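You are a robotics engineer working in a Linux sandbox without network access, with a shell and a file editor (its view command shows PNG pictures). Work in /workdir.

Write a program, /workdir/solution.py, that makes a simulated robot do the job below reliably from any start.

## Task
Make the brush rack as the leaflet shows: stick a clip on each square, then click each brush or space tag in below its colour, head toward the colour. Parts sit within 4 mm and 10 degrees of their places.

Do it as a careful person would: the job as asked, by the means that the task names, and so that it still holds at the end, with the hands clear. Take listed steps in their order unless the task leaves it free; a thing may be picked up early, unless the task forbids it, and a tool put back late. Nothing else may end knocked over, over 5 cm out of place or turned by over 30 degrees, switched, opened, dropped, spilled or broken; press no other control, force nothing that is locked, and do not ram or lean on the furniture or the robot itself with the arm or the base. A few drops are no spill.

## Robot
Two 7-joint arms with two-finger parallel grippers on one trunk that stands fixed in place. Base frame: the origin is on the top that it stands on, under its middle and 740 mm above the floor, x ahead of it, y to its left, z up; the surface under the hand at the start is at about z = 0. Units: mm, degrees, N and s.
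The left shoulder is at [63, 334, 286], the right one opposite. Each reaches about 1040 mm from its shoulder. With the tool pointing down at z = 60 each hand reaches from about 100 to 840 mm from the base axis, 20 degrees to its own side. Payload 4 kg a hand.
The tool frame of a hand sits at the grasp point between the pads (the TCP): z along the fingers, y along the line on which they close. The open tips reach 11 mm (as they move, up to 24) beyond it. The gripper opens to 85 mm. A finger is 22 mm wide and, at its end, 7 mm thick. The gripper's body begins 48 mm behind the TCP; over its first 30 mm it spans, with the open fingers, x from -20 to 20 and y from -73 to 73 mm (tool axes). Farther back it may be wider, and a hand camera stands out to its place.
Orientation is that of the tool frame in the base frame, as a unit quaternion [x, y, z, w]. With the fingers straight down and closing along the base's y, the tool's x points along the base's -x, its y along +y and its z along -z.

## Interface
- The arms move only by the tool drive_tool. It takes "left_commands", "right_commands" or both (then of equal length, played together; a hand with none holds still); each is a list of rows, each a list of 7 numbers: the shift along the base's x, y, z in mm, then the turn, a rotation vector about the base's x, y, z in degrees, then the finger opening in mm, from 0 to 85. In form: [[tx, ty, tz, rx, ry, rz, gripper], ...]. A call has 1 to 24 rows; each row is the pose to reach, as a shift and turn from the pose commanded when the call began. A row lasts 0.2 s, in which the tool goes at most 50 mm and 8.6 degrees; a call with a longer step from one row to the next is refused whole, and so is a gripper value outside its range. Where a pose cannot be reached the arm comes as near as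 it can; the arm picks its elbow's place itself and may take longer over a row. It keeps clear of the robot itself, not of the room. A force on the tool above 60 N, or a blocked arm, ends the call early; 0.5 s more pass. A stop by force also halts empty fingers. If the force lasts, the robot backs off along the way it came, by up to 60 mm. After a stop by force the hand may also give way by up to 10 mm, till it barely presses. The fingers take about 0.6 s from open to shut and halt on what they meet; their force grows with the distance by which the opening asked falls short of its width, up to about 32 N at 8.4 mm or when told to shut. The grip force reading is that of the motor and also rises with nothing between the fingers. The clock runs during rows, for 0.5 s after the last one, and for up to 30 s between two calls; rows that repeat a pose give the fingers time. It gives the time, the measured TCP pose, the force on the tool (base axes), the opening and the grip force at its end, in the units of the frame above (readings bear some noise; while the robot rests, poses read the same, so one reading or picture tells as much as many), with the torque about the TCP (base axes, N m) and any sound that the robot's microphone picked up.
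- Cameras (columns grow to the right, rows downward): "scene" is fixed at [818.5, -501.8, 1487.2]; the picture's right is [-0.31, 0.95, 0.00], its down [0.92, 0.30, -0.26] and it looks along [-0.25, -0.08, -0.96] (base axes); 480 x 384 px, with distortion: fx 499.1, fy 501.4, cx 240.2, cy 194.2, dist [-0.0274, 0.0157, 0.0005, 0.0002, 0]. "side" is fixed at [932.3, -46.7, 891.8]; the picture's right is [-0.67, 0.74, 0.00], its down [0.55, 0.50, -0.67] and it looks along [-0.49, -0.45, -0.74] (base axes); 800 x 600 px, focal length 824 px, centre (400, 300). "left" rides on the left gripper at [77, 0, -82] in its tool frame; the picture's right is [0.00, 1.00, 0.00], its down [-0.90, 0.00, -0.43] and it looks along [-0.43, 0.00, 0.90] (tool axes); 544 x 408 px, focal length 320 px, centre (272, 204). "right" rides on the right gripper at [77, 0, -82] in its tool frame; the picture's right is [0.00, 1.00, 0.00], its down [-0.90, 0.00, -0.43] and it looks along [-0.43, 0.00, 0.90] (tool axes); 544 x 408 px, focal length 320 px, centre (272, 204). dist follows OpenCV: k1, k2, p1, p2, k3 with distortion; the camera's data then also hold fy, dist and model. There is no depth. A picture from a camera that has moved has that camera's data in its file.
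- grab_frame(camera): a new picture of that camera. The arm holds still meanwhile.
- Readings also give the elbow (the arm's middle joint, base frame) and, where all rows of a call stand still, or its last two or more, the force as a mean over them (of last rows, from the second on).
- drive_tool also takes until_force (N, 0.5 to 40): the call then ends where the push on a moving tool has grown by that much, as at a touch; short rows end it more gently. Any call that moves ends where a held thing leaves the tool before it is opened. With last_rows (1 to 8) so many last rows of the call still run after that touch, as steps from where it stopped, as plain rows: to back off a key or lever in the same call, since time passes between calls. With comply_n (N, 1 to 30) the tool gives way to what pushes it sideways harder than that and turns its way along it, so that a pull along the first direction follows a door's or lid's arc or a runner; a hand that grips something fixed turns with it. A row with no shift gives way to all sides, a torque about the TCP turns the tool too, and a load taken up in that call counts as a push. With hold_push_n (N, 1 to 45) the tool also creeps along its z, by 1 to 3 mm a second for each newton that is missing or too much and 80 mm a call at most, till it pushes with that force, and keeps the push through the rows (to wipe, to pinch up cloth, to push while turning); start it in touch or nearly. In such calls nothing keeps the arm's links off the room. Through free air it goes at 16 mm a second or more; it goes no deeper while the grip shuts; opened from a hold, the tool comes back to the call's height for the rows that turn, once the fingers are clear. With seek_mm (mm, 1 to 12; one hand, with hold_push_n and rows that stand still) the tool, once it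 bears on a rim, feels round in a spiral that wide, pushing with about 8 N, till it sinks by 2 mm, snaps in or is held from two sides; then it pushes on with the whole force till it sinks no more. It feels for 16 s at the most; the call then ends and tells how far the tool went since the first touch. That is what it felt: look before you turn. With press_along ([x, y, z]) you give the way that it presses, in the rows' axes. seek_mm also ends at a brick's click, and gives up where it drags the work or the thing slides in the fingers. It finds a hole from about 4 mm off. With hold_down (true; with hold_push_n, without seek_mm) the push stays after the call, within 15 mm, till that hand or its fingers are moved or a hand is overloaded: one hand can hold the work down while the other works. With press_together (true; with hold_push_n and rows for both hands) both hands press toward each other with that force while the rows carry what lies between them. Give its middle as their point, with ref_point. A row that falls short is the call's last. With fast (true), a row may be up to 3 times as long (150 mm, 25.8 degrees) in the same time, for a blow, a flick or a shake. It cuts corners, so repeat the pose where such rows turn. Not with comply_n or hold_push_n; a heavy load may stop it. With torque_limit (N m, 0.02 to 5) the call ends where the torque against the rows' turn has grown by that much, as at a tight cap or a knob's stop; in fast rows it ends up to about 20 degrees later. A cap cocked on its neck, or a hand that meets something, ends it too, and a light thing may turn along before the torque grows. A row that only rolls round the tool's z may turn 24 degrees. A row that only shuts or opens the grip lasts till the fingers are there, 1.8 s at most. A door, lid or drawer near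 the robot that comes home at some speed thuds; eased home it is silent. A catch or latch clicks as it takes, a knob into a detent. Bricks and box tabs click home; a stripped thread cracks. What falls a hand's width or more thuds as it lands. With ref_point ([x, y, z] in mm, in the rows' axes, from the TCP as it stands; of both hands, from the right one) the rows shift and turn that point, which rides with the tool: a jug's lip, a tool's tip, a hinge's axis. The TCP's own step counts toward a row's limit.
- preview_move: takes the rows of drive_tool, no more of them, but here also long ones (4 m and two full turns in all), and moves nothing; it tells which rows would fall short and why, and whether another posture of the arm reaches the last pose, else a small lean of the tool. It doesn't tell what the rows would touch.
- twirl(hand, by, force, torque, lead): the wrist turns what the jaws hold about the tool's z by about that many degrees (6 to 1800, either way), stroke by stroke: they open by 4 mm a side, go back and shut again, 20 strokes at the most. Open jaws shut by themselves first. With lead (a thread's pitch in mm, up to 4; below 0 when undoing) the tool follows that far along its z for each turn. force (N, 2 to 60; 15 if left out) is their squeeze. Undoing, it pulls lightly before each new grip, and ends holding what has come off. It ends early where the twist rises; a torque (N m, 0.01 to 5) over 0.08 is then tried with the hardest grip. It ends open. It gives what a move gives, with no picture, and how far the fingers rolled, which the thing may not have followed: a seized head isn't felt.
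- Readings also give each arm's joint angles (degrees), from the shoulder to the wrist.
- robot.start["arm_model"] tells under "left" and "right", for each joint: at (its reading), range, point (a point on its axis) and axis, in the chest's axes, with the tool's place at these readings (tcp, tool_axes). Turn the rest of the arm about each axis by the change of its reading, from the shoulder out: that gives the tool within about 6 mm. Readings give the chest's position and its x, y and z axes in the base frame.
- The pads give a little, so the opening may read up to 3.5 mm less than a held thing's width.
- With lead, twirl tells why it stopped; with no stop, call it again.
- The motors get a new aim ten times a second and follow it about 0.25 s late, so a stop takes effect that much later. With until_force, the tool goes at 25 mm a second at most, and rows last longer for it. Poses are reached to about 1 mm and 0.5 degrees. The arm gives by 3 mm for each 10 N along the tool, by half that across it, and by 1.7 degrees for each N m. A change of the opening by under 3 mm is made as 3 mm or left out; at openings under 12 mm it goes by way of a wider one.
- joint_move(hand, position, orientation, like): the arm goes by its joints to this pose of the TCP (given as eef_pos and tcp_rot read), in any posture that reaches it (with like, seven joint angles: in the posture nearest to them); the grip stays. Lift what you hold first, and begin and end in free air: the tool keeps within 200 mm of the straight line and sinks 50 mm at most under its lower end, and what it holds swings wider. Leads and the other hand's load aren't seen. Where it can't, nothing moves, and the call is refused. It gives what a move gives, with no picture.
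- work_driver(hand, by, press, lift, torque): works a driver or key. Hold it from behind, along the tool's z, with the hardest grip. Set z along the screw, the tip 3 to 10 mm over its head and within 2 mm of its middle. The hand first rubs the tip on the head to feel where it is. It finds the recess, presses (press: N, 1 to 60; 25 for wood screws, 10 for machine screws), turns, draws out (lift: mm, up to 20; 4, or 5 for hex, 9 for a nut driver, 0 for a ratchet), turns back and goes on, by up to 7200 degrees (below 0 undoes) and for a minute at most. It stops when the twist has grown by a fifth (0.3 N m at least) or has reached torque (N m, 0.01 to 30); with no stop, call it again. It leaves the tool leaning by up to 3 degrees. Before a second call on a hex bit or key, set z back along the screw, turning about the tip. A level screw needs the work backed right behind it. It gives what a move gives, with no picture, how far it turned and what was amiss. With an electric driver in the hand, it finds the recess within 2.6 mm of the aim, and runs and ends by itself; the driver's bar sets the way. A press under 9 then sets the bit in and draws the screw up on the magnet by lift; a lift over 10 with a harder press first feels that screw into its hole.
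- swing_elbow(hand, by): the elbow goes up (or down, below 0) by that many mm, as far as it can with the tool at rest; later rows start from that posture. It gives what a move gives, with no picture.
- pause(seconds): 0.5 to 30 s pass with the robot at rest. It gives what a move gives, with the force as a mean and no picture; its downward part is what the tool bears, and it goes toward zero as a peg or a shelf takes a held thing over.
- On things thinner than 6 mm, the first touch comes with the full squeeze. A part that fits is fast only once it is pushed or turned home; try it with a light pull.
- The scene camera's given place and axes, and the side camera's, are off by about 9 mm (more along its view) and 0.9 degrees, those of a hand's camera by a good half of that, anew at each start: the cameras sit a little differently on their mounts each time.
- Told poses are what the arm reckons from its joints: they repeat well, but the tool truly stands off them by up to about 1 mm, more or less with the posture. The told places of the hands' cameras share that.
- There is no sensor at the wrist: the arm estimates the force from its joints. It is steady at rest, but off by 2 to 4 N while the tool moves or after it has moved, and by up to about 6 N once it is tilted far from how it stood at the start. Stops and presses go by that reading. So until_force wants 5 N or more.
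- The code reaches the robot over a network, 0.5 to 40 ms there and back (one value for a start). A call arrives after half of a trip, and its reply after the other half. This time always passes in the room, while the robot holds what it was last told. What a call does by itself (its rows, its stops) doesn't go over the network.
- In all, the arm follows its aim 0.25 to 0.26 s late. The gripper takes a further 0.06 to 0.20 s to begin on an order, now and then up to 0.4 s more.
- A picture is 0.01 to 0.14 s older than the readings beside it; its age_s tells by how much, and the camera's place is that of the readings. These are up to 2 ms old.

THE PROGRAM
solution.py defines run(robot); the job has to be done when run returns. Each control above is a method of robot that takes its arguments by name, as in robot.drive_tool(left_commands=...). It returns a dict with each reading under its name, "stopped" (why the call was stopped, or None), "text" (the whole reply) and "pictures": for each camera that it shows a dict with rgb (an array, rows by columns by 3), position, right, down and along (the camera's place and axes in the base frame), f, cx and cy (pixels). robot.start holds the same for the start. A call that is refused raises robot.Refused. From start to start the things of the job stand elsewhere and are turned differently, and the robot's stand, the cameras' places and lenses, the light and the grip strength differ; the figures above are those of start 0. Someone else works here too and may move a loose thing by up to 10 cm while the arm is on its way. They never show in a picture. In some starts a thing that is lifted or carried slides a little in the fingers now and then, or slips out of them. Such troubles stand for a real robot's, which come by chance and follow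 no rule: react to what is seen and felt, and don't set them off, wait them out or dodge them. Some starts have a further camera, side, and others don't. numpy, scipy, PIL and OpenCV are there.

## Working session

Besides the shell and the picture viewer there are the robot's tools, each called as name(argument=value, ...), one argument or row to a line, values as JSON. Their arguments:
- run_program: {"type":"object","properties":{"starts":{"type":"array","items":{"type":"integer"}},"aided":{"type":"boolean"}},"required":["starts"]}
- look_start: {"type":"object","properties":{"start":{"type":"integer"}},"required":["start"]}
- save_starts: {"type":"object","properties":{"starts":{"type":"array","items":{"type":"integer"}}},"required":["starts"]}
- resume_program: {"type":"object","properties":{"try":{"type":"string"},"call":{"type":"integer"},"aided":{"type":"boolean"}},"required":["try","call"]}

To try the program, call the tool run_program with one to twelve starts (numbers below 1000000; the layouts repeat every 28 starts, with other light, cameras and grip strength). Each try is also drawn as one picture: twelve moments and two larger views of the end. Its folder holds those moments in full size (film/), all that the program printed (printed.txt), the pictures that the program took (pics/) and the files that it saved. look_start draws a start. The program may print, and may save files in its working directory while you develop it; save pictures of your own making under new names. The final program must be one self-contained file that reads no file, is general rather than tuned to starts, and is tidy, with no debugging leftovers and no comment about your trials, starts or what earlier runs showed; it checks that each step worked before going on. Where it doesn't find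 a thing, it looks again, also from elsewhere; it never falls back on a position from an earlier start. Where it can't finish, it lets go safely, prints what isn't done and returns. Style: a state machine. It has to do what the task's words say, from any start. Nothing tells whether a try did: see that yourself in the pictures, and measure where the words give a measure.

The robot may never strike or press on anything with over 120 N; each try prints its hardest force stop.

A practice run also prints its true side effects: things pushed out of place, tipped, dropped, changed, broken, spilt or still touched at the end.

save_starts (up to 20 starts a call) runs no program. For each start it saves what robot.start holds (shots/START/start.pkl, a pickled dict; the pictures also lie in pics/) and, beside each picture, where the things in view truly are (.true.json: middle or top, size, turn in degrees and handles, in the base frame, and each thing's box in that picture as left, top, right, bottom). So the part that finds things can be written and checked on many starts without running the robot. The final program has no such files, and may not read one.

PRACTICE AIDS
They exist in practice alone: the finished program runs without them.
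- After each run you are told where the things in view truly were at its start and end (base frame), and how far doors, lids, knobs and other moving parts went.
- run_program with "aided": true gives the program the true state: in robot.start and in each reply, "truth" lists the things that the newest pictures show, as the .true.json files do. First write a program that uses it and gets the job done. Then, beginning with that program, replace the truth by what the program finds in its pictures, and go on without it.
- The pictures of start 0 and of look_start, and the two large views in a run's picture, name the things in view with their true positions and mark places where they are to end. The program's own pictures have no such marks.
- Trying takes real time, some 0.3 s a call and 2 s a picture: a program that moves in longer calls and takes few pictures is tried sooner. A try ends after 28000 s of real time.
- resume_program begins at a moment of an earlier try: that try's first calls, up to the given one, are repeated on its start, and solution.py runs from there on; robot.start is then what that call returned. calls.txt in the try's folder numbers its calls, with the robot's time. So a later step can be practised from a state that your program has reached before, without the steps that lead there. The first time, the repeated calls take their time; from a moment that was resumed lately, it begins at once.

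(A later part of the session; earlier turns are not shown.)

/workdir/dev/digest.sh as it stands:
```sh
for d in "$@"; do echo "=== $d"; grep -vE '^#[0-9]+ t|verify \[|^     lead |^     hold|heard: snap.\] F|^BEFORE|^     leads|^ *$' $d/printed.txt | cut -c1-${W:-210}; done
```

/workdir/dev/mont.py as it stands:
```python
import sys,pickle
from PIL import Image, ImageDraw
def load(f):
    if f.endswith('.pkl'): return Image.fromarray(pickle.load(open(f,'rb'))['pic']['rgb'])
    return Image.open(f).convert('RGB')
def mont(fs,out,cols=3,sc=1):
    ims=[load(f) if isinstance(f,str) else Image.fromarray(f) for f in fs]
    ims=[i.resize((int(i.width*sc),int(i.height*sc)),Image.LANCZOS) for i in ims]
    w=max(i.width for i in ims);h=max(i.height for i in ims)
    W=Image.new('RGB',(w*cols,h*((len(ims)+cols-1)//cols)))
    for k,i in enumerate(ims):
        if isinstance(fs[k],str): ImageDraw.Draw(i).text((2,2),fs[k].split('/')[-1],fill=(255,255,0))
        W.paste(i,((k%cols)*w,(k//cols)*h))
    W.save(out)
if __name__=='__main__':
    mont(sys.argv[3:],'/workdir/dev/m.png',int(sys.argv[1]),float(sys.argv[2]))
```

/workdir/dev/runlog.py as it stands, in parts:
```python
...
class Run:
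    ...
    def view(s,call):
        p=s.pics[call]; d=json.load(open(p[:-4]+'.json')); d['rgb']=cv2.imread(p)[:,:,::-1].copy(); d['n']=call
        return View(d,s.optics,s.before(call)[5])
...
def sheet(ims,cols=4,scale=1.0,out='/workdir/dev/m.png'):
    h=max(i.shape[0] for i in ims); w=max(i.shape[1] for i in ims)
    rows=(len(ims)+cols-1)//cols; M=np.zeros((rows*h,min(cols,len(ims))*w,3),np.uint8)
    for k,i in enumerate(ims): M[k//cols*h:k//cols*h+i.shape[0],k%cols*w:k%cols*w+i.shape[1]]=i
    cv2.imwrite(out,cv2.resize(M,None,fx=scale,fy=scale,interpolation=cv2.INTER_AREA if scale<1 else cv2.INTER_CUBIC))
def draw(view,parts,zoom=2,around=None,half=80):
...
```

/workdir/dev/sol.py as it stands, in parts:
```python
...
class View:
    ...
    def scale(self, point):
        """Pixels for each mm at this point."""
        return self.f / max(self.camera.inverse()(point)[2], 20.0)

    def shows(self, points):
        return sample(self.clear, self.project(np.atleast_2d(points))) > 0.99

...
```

run_program(
  starts=[195,197,108,212,54,49,233,114],
  aided=true,
)

```text
start 195: the program ran to its end; ended at 1640 s after 958 calls; force stops 0; side effects: none; picture: runs/050_start195/film.png
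truly, at the start (base frame, mm): beaded brush frame middle [332.0, -650.0, 15.0], turned 90.0 degrees; adhesive brush clip middle [540.0, -789.0, 15.0], turned 33.0 degrees; adhesive brush clip middle [507.0, -859.0, 15.0], turned -78.0 degrees; adhesive brush clip middle [540.0, -637.0, 15.0], turned 33.0 degrees; adhesive brush clip middle [532.0, -440.0, 15.0], turned 178.0 degrees; adhesive brush clip middle [514.0, -396.0, 15.0], turned -142.0 degrees; adhesive brush clip middle [489.0, -674.0, 15.0], turned 99.0 degrees; adhesive brush clip middle [443.0, -391.0, 15.0], turned 161.0 degrees; adhesive brush clip middle [540.0, -686.0, 15.0], turned 133.0 degrees; ink brush middle [231.0, -271.0, 20.0], turned -83.0 degrees; space tag middle [468.0, -288.0, 14.0], turned -55.0 degrees; ink brush middle [190.0, -977.0, 16.0], turned -111.0 degrees; ink brush middle [193.0, -407.0, 16.0], turned -87.0 degrees; space tag middle [469.0, -973.0, 14.0], turned -51.0 degrees; ink brush middle [323.0, -1076.0, 20.0], turned 80.0 degrees; ink brush middle [305.0, -339.0, 20.0], turned 92.0 degrees
truly, at the end (base frame, mm): beaded brush frame middle [333.0, -651.0, 15.0], turned 90.0 degrees; adhesive brush clip middle [311.0, -674.0, 24.0], turned -90.0 degrees; adhesive brush clip middle [311.0, -629.0, 24.0], turned -90.0 degrees; adhesive brush clip middle [311.0, -495.0, 24.0], turned -90.0 degrees; adhesive brush clip middle [311.0, -584.0, 24.0], turned 90.0 degrees; adhesive brush clip middle [311.0, -809.0, 24.0], turned 90.0 degrees; adhesive brush clip middle [311.0, -538.0, 24.0], turned 91.0 degrees; adhesive brush clip middle [311.0, -764.0, 24.0], turned 90.0 degrees; adhesive brush clip middle [311.0, -719.0, 24.0], turned 90.0 degrees; ink brush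 middle [328.0, -809.0, 29.0], turned 90.0 degrees; space tag middle [324.0, -764.0, 23.0], turned 90.0 degrees; ink brush middle [328.0, -718.0, 29.0], turned 93.0 degrees; ink brush middle [328.0, -674.0, 29.0], turned 90.0 degrees; space tag middle [324.0, -628.0, 23.0], turned 91.0 degrees; ink brush middle [329.0, -584.0, 29.0], turned 90.0 degrees; ink brush middle [328.0, -539.0, 29.0], turned 87.0 degrees

start 197: the program ran to its end; ended at 1848 s after 990 calls; force stops 0; side effects: none; picture: runs/050_start197/film.png
truly, at the start (base frame, mm): beaded brush frame middle [332.0, -650.0, 15.0], turned 90.0 degrees; adhesive brush clip middle [558.0, -900.0, 11.0], turned -141.0 degrees; adhesive brush clip middle [541.0, -565.0, 15.0], turned -22.0 degrees; adhesive brush clip middle [519.0, -435.0, 15.0], turned -175.0 degrees; adhesive brush clip middle [559.0, -854.0, 11.0], turned -161.0 degrees; adhesive brush clip middle [477.0, -875.0, 15.0], turned -10.0 degrees; adhesive brush clip middle [507.0, -657.0, 15.0], turned 21.0 degrees; adhesive brush clip middle [500.0, -530.0, 15.0], turned 90.0 degrees; adhesive brush clip middle [405.0, -228.0, 15.0], turned -136.0 degrees; ink brush middle [290.0, -274.0, 20.0], turned 91.0 degrees; space tag middle [508.0, -299.0, 14.0], turned 128.0 degrees; ink brush middle [315.0, -961.0, 20.0], turned 88.0 degrees; ink brush middle [310.0, -401.0, 20.0], turned 88.0 degrees; space tag middle [464.0, -1002.0, 14.0], turned 56.0 degrees; ink brush middle [354.0, -1084.0, 16.0], turned 71.0 degrees; ink brush middle [305.0, -339.0, 20.0], turned 92.0 degrees
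truly, at the end (base frame, mm): beaded brush frame middle [333.0, -651.0, 15.0], turned 90.0 degrees; adhesive brush clip middle [311.0, -584.0, 24.0], turned 90.0 degrees; adhesive brush clip middle [311.0, -763.0, 24.0], turned -90.0 degrees; adhesive brush clip middle [311.0, -674.0, 24.0], turned 90.0 degrees; adhesive brush clip middle [311.0, -629.0, 24.0], turned 90.0 degrees; adhesive brush clip middle [311.0, -809.0, 24.0], turned -90.0 degrees; adhesive brush clip middle [311.0, -539.0, 24.0], turned -90.0 degrees; adhesive brush clip middle [500.0, -531.0, 15.0], turned 90.0 degrees; adhesive brush clip middle [310.0, -719.0, 24.0], turned 90.0 degrees; ink brush middle [329.0, -807.0, 29.0], turned 94.0 degrees; space tag middle [324.0, -763.0, 23.0], turned 91.0 degrees; ink brush middle [328.0, -720.0, 29.0], turned 88.0 degrees; ink brush middle [329.0, -675.0, 29.0], turned 89.0 degrees; space tag middle [324.0, -629.0, 23.0], turned 89.0 degrees; ink brush middle [328.0, -583.0, 29.0], turned 95.0 degrees; ink brush middle [328.0, -540.0, 29.0], turned 90.0 degrees

start 108: the program ran to its end; ended at 1475 s after 885 calls; force stops 0; side effects: none; picture: runs/050_start108/film.png
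truly, at the start (base frame, mm): beaded brush frame middle [332.0, -700.0, 15.0], turned 90.0 degrees; adhesive brush clip middle [447.0, -944.0, 15.0], turned 8.0 degrees; adhesive brush clip middle [530.0, -1076.0, 15.0], turned -101.0 degrees; adhesive brush clip middle [512.0, -736.0, 15.0], turned -63.0 degrees; adhesive brush clip middle [517.0, -475.0, 15.0], turned -57.0 degrees; adhesive brush clip middle [484.0, -679.0, 15.0], turned -110.0 degrees; adhesive brush clip middle [559.0, -347.0, 11.0], turned 75.0 degrees; adhesive brush clip middle [500.0, -614.0, 15.0], turned 50.0 degrees; adhesive brush clip middle [380.0, -282.0, 15.0], turned -136.0 degrees; ink brush middle [315.0, -331.0, 20.0], turned 87.0 degrees; space tag middle [466.0, -332.0, 14.0], turned 69.0 degrees; ink brush middle [171.0, -1028.0, 16.0], turned -90.0 degrees; ink brush middle [310.0, -451.0, 20.0], turned 88.0 degrees; space tag middle [506.0, -914.0, 14.0], turned 157.0 degrees; ink brush middle [209.0, -1118.0, 18.0], turned -48.0 degrees; ink brush middle [194.0, -344.0, 12.0], turned 1.0 degrees
truly, at the end (base frame, mm): beaded brush frame middle [333.0, -701.0, 15.0], turned 90.0 degrees; adhesive brush clip middle [310.0, -814.0, 24.0], turned 90.0 degrees; adhesive brush clip middle [311.0, -724.0, 24.0], turned -90.0 degrees; adhesive brush clip middle [311.0, -634.0, 24.0], turned -90.0 degrees; adhesive brush clip middle [310.0, -858.0, 24.0], turned -90.0 degrees; adhesive brush clip middle [311.0, -678.0, 24.0], turned -90.0 degrees; adhesive brush clip middle [311.0, -589.0, 24.0], turned 90.0 degrees; adhesive brush clip middle [311.0, -543.0, 24.0], turned -90.0 degrees; adhesive brush clip middle [311.0, -769.0, 24.0], turned 90.0 degrees; ink brush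 middle [328.0, -858.0, 29.0], turned 92.0 degrees; space tag middle [324.0, -814.0, 23.0], turned 92.0 degrees; ink brush middle [328.0, -767.0, 29.0], turned 94.0 degrees; ink brush middle [329.0, -724.0, 29.0], turned 90.0 degrees; space tag middle [324.0, -678.0, 23.0], turned 90.0 degrees; ink brush middle [329.0, -634.0, 29.0], turned 91.0 degrees; ink brush middle [328.0, -588.0, 29.0], turned 91.0 degrees

start 212: the program ran to its end; ended at 1188 s after 779 calls; force stops 0; side effects: none; picture: runs/050_start212/film.png
truly, at the start (base frame, mm): beaded brush frame middle [326.0, -661.0, 15.0], turned 89.0 degrees; adhesive brush clip middle [546.0, -644.0, 13.0], turned 106.0 degrees; adhesive brush clip middle [479.0, -913.0, 15.0], turned -79.0 degrees; adhesive brush clip middle [539.0, -574.0, 15.0], turned 135.0 degrees; adhesive brush clip middle [536.0, -427.0, 15.0], turned -144.0 degrees; adhesive brush clip middle [411.0, -928.0, 15.0], turned -170.0 degrees; adhesive brush clip middle [416.0, -364.0, 15.0], turned -138.0 degrees; adhesive brush clip middle [362.0, -287.0, 15.0], turned -138.0 degrees; adhesive brush clip middle [495.0, -422.0, 15.0], turned 30.0 degrees; ink brush middle [433.0, -259.0, 20.0], turned -176.0 degrees; space tag middle [531.0, -369.0, 14.0], turned 88.0 degrees; ink brush middle [204.0, -1032.0, 19.0], turned -156.0 degrees; ink brush middle [307.0, -411.0, 20.0], turned 87.0 degrees; space tag middle [498.0, -1023.0, 14.0], turned -82.0 degrees; ink brush middle [344.0, -1082.0, 18.0], turned -128.0 degrees; ink brush middle [244.0, -302.0, 20.0], turned -64.0 degrees
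truly, at the end (base frame, mm): beaded brush frame middle [327.0, -662.0, 15.0], turned 89.0 degrees; adhesive brush clip middle [307.0, -505.0, 24.0], turned 90.0 degrees; adhesive brush clip middle [304.0, -819.0, 24.0], turned -90.0 degrees; adhesive brush clip middle [305.0, -685.0, 24.0], turned 89.0 degrees; adhesive brush clip middle [307.0, -550.0, 24.0], turned 90.0 degrees; adhesive brush clip middle [306.0, -595.0, 24.0], turned 89.0 degrees; adhesive brush clip middle [303.0, -775.0, 24.0], turned 90.0 degrees; adhesive brush clip middle [305.0, -730.0, 24.0], turned 89.0 degrees; adhesive brush clip middle [306.0, -640.0, 24.0], turned -90.0 degrees; ink brush middle [321.0, -820.0, 29.0], turned 87.0 degrees; space tag middle [317.0, -775.0, 23.0], turned 88.0 degrees; ink brush middle [322.0, -730.0, 29.0], turned 89.0 degrees; ink brush middle [323.0, -686.0, 29.0], turned 88.0 degrees; space tag middle [319.0, -640.0, 23.0], turned 89.0 degrees; ink brush middle [324.0, -595.0, 29.0], turned 89.0 degrees; ink brush middle [325.0, -550.0, 29.0], turned 89.0 degrees

start 54: the program ran to its end; ended at 1199 s after 777 calls; force stops 0; side effects: none; picture: runs/050_start54/film.png
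truly, at the start (base frame, mm): beaded brush frame middle [324.0, -688.0, 15.0], turned 90.0 degrees; adhesive brush clip middle [470.0, -695.0, 15.0], turned -2.0 degrees; adhesive brush clip middle [403.0, -946.0, 15.0], turned -37.0 degrees; adhesive brush clip middle [526.0, -469.0, 15.0], turned 141.0 degrees; adhesive brush clip middle [534.0, -800.0, 15.0], turned -116.0 degrees; adhesive brush clip middle [525.0, -647.0, 15.0], turned -60.0 degrees; adhesive brush clip middle [516.0, -316.0, 15.0], turned 97.0 degrees; adhesive brush clip middle [535.0, -739.0, 15.0], turned -80.0 degrees; adhesive brush clip middle [454.0, -374.0, 15.0], turned -28.0 degrees; ink brush middle [392.0, -276.0, 20.0], turned 88.0 degrees; space tag middle [222.0, -306.0, 14.0], turned -173.0 degrees; ink brush middle [520.0, -981.0, 20.0], turned -2.0 degrees; ink brush middle [303.0, -438.0, 20.0], turned 88.0 degrees; space tag middle [404.0, -1046.0, 14.0], turned -53.0 degrees; ink brush middle [248.0, -1044.0, 20.0], turned 150.0 degrees; ink brush middle [298.0, -377.0, 20.0], turned 92.0 degrees
truly, at the end (base frame, mm): beaded brush frame middle [325.0, -689.0, 15.0], turned 90.0 degrees; adhesive brush clip middle [304.0, -531.0, 24.0], turned -90.0 degrees; adhesive brush clip middle [303.0, -846.0, 24.0], turned -90.0 degrees; adhesive brush clip middle [304.0, -621.0, 24.0], turned 90.0 degrees; adhesive brush clip middle [303.0, -666.0, 24.0], turned -90.0 degrees; adhesive brush clip middle [304.0, -576.0, 24.0], turned -90.0 degrees; adhesive brush clip middle [303.0, -711.0, 24.0], turned 90.0 degrees; adhesive brush clip middle [303.0, -802.0, 24.0], turned -90.0 degrees; adhesive brush clip middle [303.0, -756.0, 24.0], turned -90.0 degrees; ink brush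 middle [320.0, -845.0, 29.0], turned 93.0 degrees; space tag middle [316.0, -802.0, 23.0], turned 90.0 degrees; ink brush middle [320.0, -756.0, 29.0], turned 90.0 degrees; ink brush middle [321.0, -711.0, 29.0], turned 90.0 degrees; space tag middle [316.0, -666.0, 23.0], turned 89.0 degrees; ink brush middle [321.0, -620.0, 29.0], turned 92.0 degrees; ink brush middle [321.0, -575.0, 29.0], turned 94.0 degrees

start 49: the program ran to its end; ended at 1673 s after 966 calls; force stops 0; side effects: none; picture: runs/050_start49/film.png
truly, at the start (base frame, mm): beaded brush frame middle [330.0, -651.0, 15.0], turned 91.0 degrees; adhesive brush clip middle [452.0, -902.0, 15.0], turned 89.0 degrees; adhesive brush clip middle [557.0, -662.0, 11.0], turned 164.0 degrees; adhesive brush clip middle [480.0, -521.0, 15.0], turned 123.0 degrees; adhesive brush clip middle [425.0, -415.0, 15.0], turned 150.0 degrees; adhesive brush clip middle [480.0, -843.0, 15.0], turned 163.0 degrees; adhesive brush clip middle [505.0, -425.0, 15.0], turned 143.0 degrees; adhesive brush clip middle [530.0, -588.0, 15.0], turned -16.0 degrees; adhesive brush clip middle [549.0, -437.0, 12.0], turned -21.0 degrees; ink brush middle [316.0, -287.0, 20.0], turned -80.0 degrees; space tag middle [463.0, -310.0, 14.0], turned 140.0 degrees; ink brush middle [384.0, -948.0, 20.0], turned -96.0 degrees; ink brush middle [305.0, -402.0, 20.0], turned 89.0 degrees; space tag middle [374.0, -1089.0, 11.0], turned 74.0 degrees; ink brush middle [200.0, -1095.0, 6.0], turned -139.0 degrees; ink brush middle [300.0, -341.0, 20.0], turned 93.0 degrees
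truly, at the end (base frame, mm): beaded brush frame middle [331.0, -652.0, 15.0], turned 91.0 degrees; adhesive brush clip middle [311.0, -810.0, 24.0], turned 91.0 degrees; adhesive brush clip middle [307.0, -495.0, 24.0], turned 91.0 degrees; adhesive brush clip middle [308.0, -540.0, 24.0], turned 91.0 degrees; adhesive brush clip middle [309.0, -720.0, 24.0], turned 91.0 degrees; adhesive brush clip middle [309.0, -675.0, 24.0], turned 91.0 degrees; adhesive brush clip middle [310.0, -765.0, 24.0], turned 90.0 degrees; adhesive brush clip middle [309.0, -630.0, 24.0], turned -89.0 degrees; adhesive brush clip middle [308.0, -584.0, 24.0], turned -89.0 degrees; ink brush middle [328.0, -808.0, 29.0], turned 95.0 degrees; space tag middle [323.0, -765.0, 23.0], turned 91.0 degrees; ink brush middle [327.0, -719.0, 29.0], turned 92.0 degrees; ink brush middle [327.0, -674.0, 29.0], turned 93.0 degrees; space tag middle [322.0, -630.0, 23.0], turned 90.0 degrees; ink brush middle [326.0, -584.0, 29.0], turned 90.0 degrees; ink brush middle [325.0, -539.0, 29.0], turned 93.0 degrees

start 233: the program ran to its end; ended at 1166 s after 756 calls; force stops 0; side effects: none; picture: runs/050_start233/film.png
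truly, at the start (base frame, mm): beaded brush frame middle [332.0, -600.0, 15.0], turned 90.0 degrees; adhesive brush clip middle [481.0, -579.0, 15.0], turned -26.0 degrees; adhesive brush clip middle [536.0, -890.0, 15.0], turned -136.0 degrees; adhesive brush clip middle [544.0, -582.0, 15.0], turned -29.0 degrees; adhesive brush clip middle [556.0, -622.0, 11.0], turned -80.0 degrees; adhesive brush clip middle [557.0, -481.0, 11.0], turned -70.0 degrees; adhesive brush clip middle [517.0, -314.0, 15.0], turned 51.0 degrees; adhesive brush clip middle [469.0, -282.0, 15.0], turned -7.0 degrees; adhesive brush clip middle [507.0, -370.0, 15.0], turned 84.0 degrees; ink brush middle [315.0, -231.0, 20.0], turned 87.0 degrees; space tag middle [515.0, -229.0, 14.0], turned -100.0 degrees; ink brush middle [315.0, -911.0, 20.0], turned 88.0 degrees; ink brush middle [310.0, -351.0, 20.0], turned 88.0 degrees; space tag middle [510.0, -964.0, 14.0], turned -87.0 degrees; ink brush middle [289.0, -1025.0, 17.0], turned -137.0 degrees; ink brush middle [305.0, -289.0, 20.0], turned 92.0 degrees
truly, at the end (base frame, mm): beaded brush frame middle [333.0, -601.0, 15.0], turned 90.0 degrees; adhesive brush clip middle [311.0, -443.0, 24.0], turned -90.0 degrees; adhesive brush clip middle [312.0, -715.0, 24.0], turned -90.0 degrees; adhesive brush clip middle [311.0, -623.0, 24.0], turned -90.0 degrees; adhesive brush clip middle [311.0, -488.0, 24.0], turned -90.0 degrees; adhesive brush clip middle [312.0, -533.0, 24.0], turned -90.0 degrees; adhesive brush clip middle [311.0, -669.0, 24.0], turned -90.0 degrees; adhesive brush clip middle [311.0, -578.0, 24.0], turned -90.0 degrees; adhesive brush clip middle [311.0, -758.0, 24.0], turned -90.0 degrees; ink brush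 middle [329.0, -758.0, 29.0], turned 91.0 degrees; space tag middle [325.0, -715.0, 23.0], turned 89.0 degrees; ink brush middle [329.0, -669.0, 29.0], turned 88.0 degrees; ink brush middle [329.0, -624.0, 29.0], turned 87.0 degrees; space tag middle [325.0, -578.0, 23.0], turned 92.0 degrees; ink brush middle [330.0, -533.0, 29.0], turned 90.0 degrees; ink brush middle [329.0, -489.0, 29.0], turned 86.0 degrees

start 114: the program ran to its end; ended at 1396 s after 875 calls; force stops 0; side effects: none; picture: runs/050_start114/film.png
truly, at the start (base frame, mm): beaded brush frame middle [332.0, -650.0, 15.0], turned 90.0 degrees; adhesive brush clip middle [535.0, -616.0, 15.0], turned 86.0 degrees; adhesive brush clip middle [459.0, -1031.0, 15.0], turned -124.0 degrees; adhesive brush clip middle [528.0, -687.0, 15.0], turned -175.0 degrees; adhesive brush clip middle [496.0, -538.0, 15.0], turned 108.0 degrees; adhesive brush clip middle [482.0, -768.0, 15.0], turned 98.0 degrees; adhesive brush clip middle [495.0, -826.0, 15.0], turned -155.0 degrees; adhesive brush clip middle [483.0, -433.0, 15.0], turned -54.0 degrees; adhesive brush clip middle [454.0, -375.0, 15.0], turned 99.0 degrees; ink brush middle [240.0, -228.0, 20.0], turned -95.0 degrees; space tag middle [563.0, -291.0, 6.0], turned -3.0 degrees; ink brush middle [339.0, -1083.0, 17.0], turned -107.0 degrees; ink brush middle [310.0, -401.0, 20.0], turned 88.0 degrees; space tag middle [522.0, -942.0, 14.0], turned -28.0 degrees; ink brush middle [234.0, -975.0, 18.0], turned 74.0 degrees; ink brush middle [305.0, -339.0, 20.0], turned 92.0 degrees
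truly, at the end (base frame, mm): beaded brush frame middle [333.0, -651.0, 15.0], turned 90.0 degrees; adhesive brush clip middle [311.0, -674.0, 24.0], turned 90.0 degrees; adhesive brush clip middle [311.0, -808.0, 24.0], turned -90.0 degrees; adhesive brush clip middle [311.0, -584.0, 24.0], turned 90.0 degrees; adhesive brush clip middle [310.0, -494.0, 24.0], turned 90.0 degrees; adhesive brush clip middle [311.0, -628.0, 24.0], turned 91.0 degrees; adhesive brush clip middle [311.0, -539.0, 24.0], turned 90.0 degrees; adhesive brush clip middle [311.0, -719.0, 24.0], turned -90.0 degrees; adhesive brush clip middle [311.0, -763.0, 24.0], turned 90.0 degrees; ink brush middle [328.0, -810.0, 29.0], turned 86.0 degrees; space tag middle [324.0, -764.0, 23.0], turned 87.0 degrees; ink brush middle [328.0, -719.0, 29.0], turned 90.0 degrees; ink brush middle [328.0, -674.0, 29.0], turned 92.0 degrees; space tag middle [324.0, -628.0, 23.0], turned 91.0 degrees; ink brush middle [328.0, -584.0, 29.0], turned 88.0 degrees; ink brush middle [328.0, -541.0, 29.0], turned 86.0 degrees
```

```bash
cd /workdir && W=130 sh dev/digest.sh runs/050_* | grep -vE "SLID|SPENT|held thing left|^The rack" | uniq -c
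```

```text
      1 === runs/050_start108
      1      #310 ["stopped in row 16 (right hand): the force on the tool changed by as much as was asked; the commanded pose now lies on 
      1 grasp, the brush or tag of square 3: the part slipped out of the fingers
      1      #526 ["stopped in row 14 (right hand): the force on the tool changed by as much as was asked; the commanded pose now lies on 
      1 grasp, the brush or tag of square 4: the fingers met something on their way down
      1      #538 ["stopped in row 15 (right hand): the force on the tool changed by as much as was asked; the commanded pose now lies on 
      1 grasp, the brush or tag of square 4: the fingers met something on their way down
      1 SUMMARY calls 881 sim 1472 s real 1521 s mishaps 3 fitted 16
      1 AUDIT before n=15 bad=[]
      1 === runs/050_start114
      1 SUMMARY calls 871 sim 1393 s real 1466 s mishaps 0 fitted 16
      1 AUDIT before n=15 bad=[]
      1 === runs/050_start195
      1 place, the brush or tag of square 1: the part has turned in the fingers
      1 place, the brush or tag of square 1: the part slipped out of the fingers
      1      #575 ["stopped in row 16 (right hand): the force on the tool changed by as much as was asked; the commanded pose now lies on 
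      1 grasp, the brush or tag of square 6: the fingers met something on their way down
      1      #587 ["stopped in row 16 (right hand): the force on the tool changed by as much as was asked; the commanded pose now lies on 
      1 grasp, the brush or tag of square 6: the fingers met something on their way down
      1      #599 ["stopped in row 16 (right hand): the force on the tool changed by as much as was asked; the commanded pose now lies on 
      1 grasp, the brush or tag of square 6: the fingers met something on their way down
      1      #612 ["stopped in row 16 (right hand): the force on the tool changed by as much as was asked; the commanded pose now lies on 
      1 grasp, the brush or tag of square 6: the fingers met something on their way down
      1 SUMMARY calls 954 sim 1637 s real 1715 s mishaps 6 fitted 16
      1 AUDIT before n=15 bad=[]
      1 === runs/050_start197
      1 Not done: the clip of square 8, the brush or tag of square 8
      1 SUMMARY calls 986 sim 1845 s real 1950 s mishaps 0 fitted 14
      1 AUDIT before n=15 bad=[('clip', 6, 167.0, 7.5, 15.0, 0.0, 0)]
      1 === runs/050_start212
      1 SUMMARY calls 775 sim 1185 s real 1266 s mishaps 0 fitted 16
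      1 AUDIT before n=15 bad=[]
      1 === runs/050_start233
      1 SUMMARY calls 752 sim 1163 s real 1268 s mishaps 0 fitted 16
      1 AUDIT before n=15 bad=[]
      1 === runs/050_start49
      2 place, the clip of square 3: the part slipped out of the fingers
      1 place, the clip of square 4: the part slipped out of the fingers
      1 SUMMARY calls 962 sim 1670 s real 1719 s mishaps 3 fitted 16
      1 AUDIT before n=15 bad=[]
      1 === runs/050_start54
      1 grasp, the brush or tag of square 7: the part isn't where it was
      1 SUMMARY calls 773 sim 1196 s real 1271 s mishaps 1 fitted 16
      1 AUDIT before n=15 bad=[]
```

```bash
cd /workdir && cat dev/runlog.py; grep -nE "leads|lead |SURVEY" runs/050_start197/printed.txt | cut -c1-260 | head -70
```

```text
import glob, json, pickle, re, sys, os
import numpy as np, cv2
sys.path.insert(0,'/workdir/dev')
from sol import *
from mont import mont
np.set_printoptions(precision=2, suppress=True, linewidth=200)
class Run:
    def __init__(s,n,st=''):
        s.dir=glob.glob('/workdir/runs/%03d_start%s'%(n,st if st!='' else '*'))[0]
        s.log=pickle.load(open(s.dir+'/log.pkl','rb'))
        s.optics=Optics(); s.optics.seat=Pose(*s.log['seat']); s.optics.white=s.log['white']
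        s.colours=s.log['colours']
        if s.log['frame']: s.frame=Pose(*s.log['frame']); s.home=Pose(*s.log['home'])
        grabs=[int(l.split()[0]) for l in open(s.dir+'/calls.txt') if 'grab_frame' in l]
        for r in map(int,re.findall(r'#(\d+) REFUSED',open(s.dir+'/printed.txt').read())): grabs=[g+(g>=r) for g in grabs]
        pics=sorted((p for p in glob.glob(s.dir+'/pics/*.png') if not os.path.basename(p).startswith('000')),key=lambda p:int(os.path.basename(p).split('_')[0]))
        s.pics=dict(zip(grabs,pics)); s.calls={c[0]:c for c in s.log['calls']}
    def before(s,call):
        return s.calls[max(k for k in s.calls if k<=call)]
    def view(s,call):
        p=s.pics[call]; d=json.load(open(p[:-4]+'.json')); d['rgb']=cv2.imread(p)[:,:,::-1].copy(); d['n']=call
        return View(d,s.optics,s.before(call)[5])
    def truth(s,call):
        return s.calls[min(k for k in s.calls if k>=call)][8]
    def show(s,a,b,cols=4,scale=0.7):
        ims=[]
        for k,p in s.pics.items():
            if a<=k<=b:
                im=cv2.imread(p); cv2.putText(im,'#%d'%k,(4,20),0,0.7,(0,255,255),2); ims.append(im)
        sheet(ims,cols,scale)
def sheet(ims,cols=4,scale=1.0,out='/workdir/dev/m.png'):
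    h=max(i.shape[0] for i in ims); w=max(i.shape[1] for i in ims)
    rows=(len(ims)+cols-1)//cols; M=np.zeros((rows*h,min(cols,len(ims))*w,3),np.uint8)
    for k,i in enumerate(ims): M[k//cols*h:k//cols*h+i.shape[0],k%cols*w:k%cols*w+i.shape[1]]=i
    cv2.imwrite(out,cv2.resize(M,None,fx=scale,fy=scale,interpolation=cv2.INTER_AREA if scale<1 else cv2.INTER_CUBIC))
def draw(view,parts,zoom=2,around=None,half=80):
    im=cv2.resize(view.picture['rgb'][:,:,::-1].copy(),None,fx=zoom,fy=zoom,interpolation=cv2.INTER_CUBIC)
    for (shape,pose),col in zip(parts,[(0,0,255),(0,255,255),(255,0,255),(0,255,0)]*10):
        pts,_=Drawing(shape,pose,view).edges()
        for u,v in (view.project(pose(pts))+0.5)*zoom-0.5 if len(pts) else []: cv2.circle(im,(int(round(u)),int(round(v))),1,col,-1)
    if around is not None:
        u,v=np.clip(view.project(around),half,np.array(view.shape[::-1])-half).astype(int)*zoom
        im=im[v-half*zoom:v+half*zoom,u-half*zoom:u+half*zoom].copy()
    cv2.putText(im,'#%s'%view.picture.get('n',''),(4,16),0,0.5,(0,255,255),1)
    return im
if __name__=='__main__':
    a=sys.argv; Run(int(a[1]),a[2]).show(int(a[3]),int(a[4]),*([int(a[5]),float(a[6])] if len(a)>5 else []))
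3:#17 t39 SURVEY (0, None)
4:     leads b0:0.97 s4:0.96 b3:0.96 b6:0.95 s1:0.93 b5:0.92 b2:0.91 b7:0.81 c:0.63 c:0.59 c:0.59 c:0.53 s1:0.50 c:0.46 b1:0.44 c:0.35 c:0.34 c:0.29 c:0.25
6:     lead clip at [ 477.3 -874.8] head 79 tilt 0 z 8.0 s 0.63 -> clip at [ 476.6 -875.4] head -100 tilt 0 z 8.0 s 0.46 | true clip [477.0, -875.0, 15.0] yaw -10.0 tilt 0
14:     lead clip at [ 540.8 -565.2] head 69 tilt 0 z 8.0 s 0.59 -> clip at [ 541.3 -565.3] head 68 tilt 0 z 8.0 s 0.44 | true clip [541.0, -565.0, 15.0] yaw -22.0 tilt 0
22:     lead clip at [ 404.2 -228.2] head 134 tilt 0 z 8.0 s 0.59 -> clip at [ 404.9 -228.4] head -46 tilt 0 z 8.0 s 0.46 | true clip [405.0, -228.0, 15.0] yaw -136.0 tilt 0
30:     lead clip at [ 518.7 -435.2] head 96 tilt 0 z 8.0 s 0.53 -> clip at [ 519.1 -435.2] head -85 tilt 0 z 8.0 s 0.48 | true clip [519.0, -435.0, 15.0] yaw -175.0 tilt 0
38:     lead clip at [ 557.4 -853.5] head 112 tilt 0 z 8.0 s 0.46 -> clip at [ 559.2 -853.4] head 108 tilt 19 z 3.9 s 0.39 | true clip [560.0, -853.0, 10.0] yaw -161.0 tilt 23
43:     lead clip at [ 471.9 -400.1] head 30 tilt 0 z 8.0 s 1.00 -> clip at [ 472.2 -400.6] head -149 tilt 0 z 8.0 s 0.47 | true clip [472.0, -400.0, 15.0] yaw 120.0 tilt 0
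51:     lead clip at [ 556.2 -899.8] head 129 tilt 0 z 8.0 s 0.35 -> clip at [ 558.4 -900.9] head -54 tilt 15 z 5.5 s 0.43 | true clip [559.0, -900.0, 11.0] yaw -141.0 tilt 17
56:     lead clip at [ 461.9 -390.1] head -60 tilt 2 z 8.0 s 1.00 -> clip at [ 461.5 -390.6] head -60 tilt 0 z 8.0 s 0.48 | true clip [462.0, -390.0, 15.0] yaw -150.0 tilt 0
64:     lead clip at [ 507.  -657.6] head 114 tilt 0 z 8.0 s 0.34 -> clip at [ 506.9 -657.7] head 112 tilt 0 z 8.0 s 0.28 | true clip [507.0, -657.0, 15.0] yaw 21.0 tilt 0
72:     lead clip at [ 486.1 -836. ] head -0 tilt 0 z 8.0 s 0.29 -> None | true tag [464.0, -1003.0, 14.0] yaw 56.0 tilt 0
73:#323 t496 SURVEY (7, None)
74:     leads b0:0.97 b3:0.96 s4:0.96 b6:0.95 s1:0.94 b5:0.92 b2:0.91 b7:0.82 s6:0.74 s1:0.50 b1:0.44 c:0.25 c:0.24
76:     lead clip at [ 499.4 -530.6] head -3 tilt 0 z 8.0 s 0.25 -> None | true clip [500.0, -530.0, 15.0] yaw 90.0 tilt 0
78:     lead clip at [ 485.5 -836.1] head 87 tilt 0 z 8.0 s 0.24 -> None | true tag [464.0, -1003.0, 14.0] yaw 56.0 tilt 0
79:#345 t536 SURVEY (7, None)
80:     leads s4:1.00 b3:0.98 s1:0.97 b0:0.97 b5:0.96 b6:0.95 b2:0.91 b7:0.82 s6:0.74 s1:0.52 b1:0.51 b1:0.44 c:0.32 c:0.31 c:0.31 c:0.31 c:0.30 c:0.29 c:0.29 c:0.28 c:0.27 c:0.26 c:0.26 c:0.25 c:0.25 c:0.25 c:0.25 c:0.25 c:0.24 c:0.23 c:0.23 c:0.23 c:0.23 c:0
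82:     lead clip at [ 490.8 -801.9] head 90 tilt 114 z 22.4 s 0.32 -> None | true clip [311.0, -808.0, 24.0] yaw -90.0 tilt 0
84:     lead clip at [ 491.1 -511.4] head 90 tilt 110 z 25.8 s 0.31 -> None | true clip [500.0, -530.0, 15.0] yaw 90.0 tilt 0
86:     lead clip at [ 512.7 -498.5] head -91 tilt 100 z 21.9 s 0.31 -> None | true clip [500.0, -530.0, 15.0] yaw 90.0 tilt 0
88:     lead clip at [ 490.7 -552.1] head 90 tilt 109 z 24.6 s 0.31 -> None | true clip [500.0, -530.0, 15.0] yaw 90.0 tilt 0
90:     lead clip at [ 512.2 -788.2] head -89 tilt 104 z 22.2 s 0.30 -> None | true clip [311.0, -808.0, 24.0] yaw -90.0 tilt 0
92:     lead clip at [ 490.8 -779.6] head -175 tilt 114 z 22.5 s 0.29 -> None | true clip [310.0, -763.0, 24.0] yaw -90.0 tilt 0
94:     lead clip at [ 489.3 -595.4] head 92 tilt 108 z 19.0 s 0.29 -> None | true clip [500.0, -530.0, 15.0] yaw 90.0 tilt 0
96:     lead clip at [ 491.1 -468.2] head 91 tilt 110 z 26.1 s 0.28 -> None | true clip [500.0, -530.0, 15.0] yaw 90.0 tilt 0
98:     lead clip at [ 446.2 -787.5] head 178 tilt 126 z 32.5 s 0.27 -> None | true clip [311.0, -808.0, 24.0] yaw -90.0 tilt 0
100:     lead clip at [ 491.  -712.1] head 91 tilt 113 z 22.9 s 0.26 -> None | true clip [310.0, -719.0, 24.0] yaw 90.0 tilt 0
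102:     lead clip at [ 443.  -572.9] head 169 tilt 119 z 27.8 s 0.26 -> None | true clip [500.0, -530.0, 15.0] yaw 90.0 tilt 0
104:     lead clip at [ 388.7 -457. ] head -95 tilt 111 z 30.6 s 0.25 -> None | true brush [310.0, -401.0, 20.0] yaw 88.0 tilt 0
106:     lead clip at [ 352.8 -456.9] head -180 tilt 110 z 30.5 s 0.25 -> None | true brush [310.0, -401.0, 20.0] yaw 88.0 tilt 0
108:     lead clip at [ 443.9 -517. ] head 162 tilt 120 z 29.7 s 0.25 -> None | true clip [500.0, -530.0, 15.0] yaw 90.0 tilt 0
110:     lead clip at [ 490.7 -733.6] head 90 tilt 113 z 22.6 s 0.25 -> None | true clip [310.0, -719.0, 24.0] yaw 90.0 tilt 0
112:     lead clip at [ 238.9 -842.9] head 2 tilt 109 z 19.4 s 0.25 -> None | true clip [311.0, -808.0, 24.0] yaw -90.0 tilt 0
114:     lead clip at [ 490.5 -752.5] head 91 tilt 116 z 21.0 s 0.24 -> None | true clip [310.0, -763.0, 24.0] yaw -90.0 tilt 0
116:     lead clip at [ 136.6 -720.9] head 81 tilt 177 z 33.5 s 0.23 -> None | true clip [310.0, -719.0, 24.0] yaw 90.0 tilt 0
118:     lead clip at [ 490.6 -627.7] head 161 tilt 116 z 21.9 s 0.23 -> None | true clip [500.0, -530.0, 15.0] yaw 90.0 tilt 0
120:     lead clip at [ 291.9 -843.9] head 6 tilt 110 z 23.9 s 0.23 -> None | true clip [311.0, -808.0, 24.0] yaw -90.0 tilt 0
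122:     lead clip at [ 326.9 -456.8] head 179 tilt 109 z 30.4 s 0.23 -> None | true brush [310.0, -401.0, 20.0] yaw 88.0 tilt 0
124:     lead clip at [ 493.8 -835.5] head 90 tilt 0 z 8.0 s 0.11 -> None | true tag [464.0, -1003.0, 14.0] yaw 56.0 tilt 0
125:#511 t1002 SURVEY (7, None)
126:     leads s4:1.00 b3:0.98 s1:0.97 b0:0.97 b5:0.96 b6:0.95 b2:0.91 b7:0.82 s6:0.74 s1:0.52 b1:0.51 b1:0.44 c:0.28 c:0.26 c:0.26 c:0.25 c:0.25 c:0.25 c:0.23 c:0.23 c:0.22 c:0.19 c:0.16 c:0.16
128:     lead clip at [ 528.7 -632.3] head 92 tilt 116 z 22.2 s 0.28 -> None | true clip [500.0, -530.0, 15.0] yaw 90.0 tilt 0
130:     lead clip at [ 508.2 -835. ] head -180 tilt 0 z 8.0 s 0.26 -> None | true tag [464.0, -1003.0, 14.0] yaw 56.0 tilt 0
132:     lead clip at [ 434.2 -746.9] head 96 tilt 114 z 9.9 s 0.26 -> None | true clip [310.0, -763.0, 24.0] yaw -90.0 tilt 0
134:     lead clip at [ 429.7 -619.6] head 171 tilt 131 z 12.2 s 0.25 -> None | true clip [500.0, -530.0, 15.0] yaw 90.0 tilt 0
136:     lead clip at [ 433.7 -691.4] head 173 tilt 114 z 9.3 s 0.25 -> None | true clip [311.0, -674.0, 24.0] yaw 90.0 tilt 0
138:     lead clip at [ 512.8 -703.2] head -91 tilt 98 z 19.7 s 0.25 -> None | true clip [500.0, -530.0, 15.0] yaw 90.0 tilt 0
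140:     lead clip at [ 431.9 -458.7] head 178 tilt 101 z 28.9 s 0.23 -> None | true clip [500.0, -530.0, 15.0] yaw 90.0 tilt 0
142:     lead clip at [ 512.4 -464.3] head 90 tilt 118 z 19.1 s 0.23 -> None | true clip [500.0, -530.0, 15.0] yaw 90.0 tilt 0
144:     lead clip at [ 494.2 -589.7] head 164 tilt 123 z 24.2 s 0.22 -> None | true clip [500.0, -530.0, 15.0] yaw 90.0 tilt 0
146:     lead clip at [ 500.5 -529.8] head 3 tilt 11 z 7.6 s 0.19 -> None | true clip [500.0, -530.0, 15.0] yaw 90.0 tilt 0
148:     lead clip at [ 512. -778.] head -91 tilt 100 z 18.7 s 0.16 -> None | true clip [310.0, -763.0, 24.0] yaw -90.0 tilt 0
150:     lead clip at [ 494.  -466.1] head 89 tilt 0 z 8.0 s 0.16 -> None | true clip [500.0, -530.0, 15.0] yaw 90.0 tilt 0
152:     lead brush at [ 290.1 -273.8] head 1 tilt 0 z 8.0 s 0.97 -> brush at [ 290.4 -274.3] head 1 tilt 0 z 8.0 s 0.97 | true brush [290.0, -274.0, 20.0] yaw 91.0 tilt 0
157:     lead brush at [ 451.9 -360.1] head -60 tilt 0 z 8.7 s 1.00 -> brush at [ 451.3 -361. ] head -60 tilt 0 z 8.0 s 0.92 | true brush [451.0, -360.0, 20.0] yaw 30.0 tilt 0
166:     lead brush at [ 315.4 -960.8] head -2 tilt 0 z 8.0 s 0.91 -> brush at [ 315.3 -961.5] head -2 tilt 0 z 8.0 s 0.90 | true brush [315.0, -961.0, 20.0] yaw 88.0 tilt 0
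175:     lead brush at [ 310.6 -400.7] head -2 tilt 0 z 8.0 s 0.98 -> brush at [ 310.2 -401.3] head -2 tilt 0 z 8.0 s 0.98 | true brush [310.0, -401.0, 20.0] yaw 88.0 tilt 0
184:     lead brush at [  354.9 -1082.9] head -18 tilt 14 z 6.9 s 0.96 -> brush at [  353.9 -1083.9] head -18 tilt 16 z 6.2 s 0.95 | true brush [354.0, -1085.0, 16.0] yaw 71.0 tilt 12
189:     lead brush at [ 421.9 -340.2] head 75 tilt 0 z 8.7 s 1.00 -> brush at [ 420.4 -339.5] head 76 tilt 0 z 8.0 s 0.91 | true brush [420.0, -340.0, 20.0] yaw 166.0 tilt 0
198:     lead brush at [ 305.1 -340.5] head 2 tilt 0 z 8.0 s 0.95 -> brush at [ 305.1 -340.1] head 2 tilt 0 z 8.0 s 0.95 | true brush [305.0, -340.0, 20.0] yaw 92.0 tilt 0
203:     lead brush at [ 391.9 -360.2] head 0 tilt 0 z 8.7 s 1.00 -> brush at [ 392.3 -360.4] head 0 tilt 0 z 8.0 s 0.96 | true brush [392.0, -360.0, 20.0] yaw 90.0 tilt 0
212:     lead space tag at [ 508.1 -299.6] head 38 tilt 0 z 8.0 s 0.97 -> space tag at [ 508.5 -299.3] head 38 tilt 0 z 8.0 s 0.94 | true tag [509.0, -299.0, 14.0] yaw 128.0 tilt 0
221:     lead space tag at [  464.4 -1003.1] head -34 tilt 0 z 8.0 s 1.00 -> space tag at [  464.1 -1004. ] head -35 tilt 0 z 8.0 s 0.95 | true tag [464.0, -1003.0, 14.0] yaw 56.0 tilt 0
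228:     lead space tag at [ 451.9 -360.1] head -45 tilt 0 z 8.0 s 1.00 -> space tag at [ 451.2 -360.4] head -45 tilt 0 z 8.0 s 0.97 | true tag [451.0, -360.0, 14.0] yaw 45.0 tilt 0
```

```bash
cd /workdir/dev && sed -n 60,80p ../runs/050_start197/printed.txt | cut -c1-150; sed -n 145,147p ../runs/050_start197/printed.txt | cut -c1-100; python - <<'E'
from runlog import *
R=Run(50,197)
print([k for k in R.pics if 270<k<345])
ims=[]
for k in R.pics:
    if k<345:
        v=R.view(k)
        for p in ([500,-530,12],[507,-657,12]):
            p=np.array(p,float)
            if v.shows(p).all() and v.scale(p)>0.9 and (k<290 or p[0]==500): ims.append(draw(v,[],3,p,35))
sheet(ims[-32:],8,0.8)
E
```

```text
#268 t427 FASTEN (5, None)
     #271 verify [-0.1 -0.7  0. ] head -0.3 tilt 0.0 s 0.37
     #284 verify [ 0.  -0.3  0. ] head -0.2 tilt 0.0 s 0.37
#284 t441 INSPECT (6, None)
     lead clip at [ 507.  -657.6] head 114 tilt 0 z 8.0 s 0.34 -> clip at [ 506.9 -657.7] head 112 tilt 0 z 8.0 s 0.28 | true clip [507.0, -657.0, 15.
#289 t448 GRASP (6, None)
     hold 0 direct [-36.  50.   0.  82.   0.  48.  58.] room 50 lean 0 askew [ 0. -0.] w 9.9 pred [ 507.  -657.7   64.8] 0 | true clip [507.0, -657.0,
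#295 t459 PLACE (6, None)
#302 t473 FASTEN (6, None)
     #305 verify [-0.3 -1.   0. ] head 0.1 tilt 0.0 s 0.38
     #318 verify [-0.1 -1.   0. ] head 0.0 tilt 0.0 s 0.33
#318 t487 INSPECT (7, None)
     lead clip at [ 486.1 -836. ] head -0 tilt 0 z 8.0 s 0.29 -> None | true tag [464.0, -1003.0, 14.0] yaw 56.0 tilt 0
#323 t496 SURVEY (7, None)
     leads b0:0.97 b3:0.96 s4:0.96 b6:0.95 s1:0.94 b5:0.92 b2:0.91 b7:0.82 s6:0.74 s1:0.50 b1:0.44 c:0.25 c:0.24
#335 t517 INSPECT (7, None)
     lead clip at [ 499.4 -530.6] head -3 tilt 0 z 8.0 s 0.25 -> None | true clip [500.0, -530.0, 15.0] yaw 90.0 tilt 0
#340 t528 INSPECT (7, None)
     lead clip at [ 485.5 -836.1] head 87 tilt 0 z 8.0 s 0.24 -> None | true tag [464.0, -1003.0, 14.0] yaw 56.0 tilt 0
#345 t536 SURVEY (7, None)
     leads s4:1.00 b3:0.98 s1:0.97 b0:0.97 b5:0.96 b6:0.95 b2:0.91 b7:0.82 s6:0.74 s1:0.52 b1:0.51 b1:0.44 c:0.32 c:0.31 c:0.31 c:0.31 c:0.30 c:0.29 c
#588 t1213 INSPECT (7, None)
     lead clip at [ 500.5 -529.8] head 3 tilt 11 z 7.6 s 0.19 -> None | true clip [500.0, -530.0, 15
#594 t1225 INSPECT (7, None)
[271, 284, 287, 289, 292, 297, 305, 318, 321, 323, 325, 327, 329, 331, 333, 335, 337, 340, 343]
```

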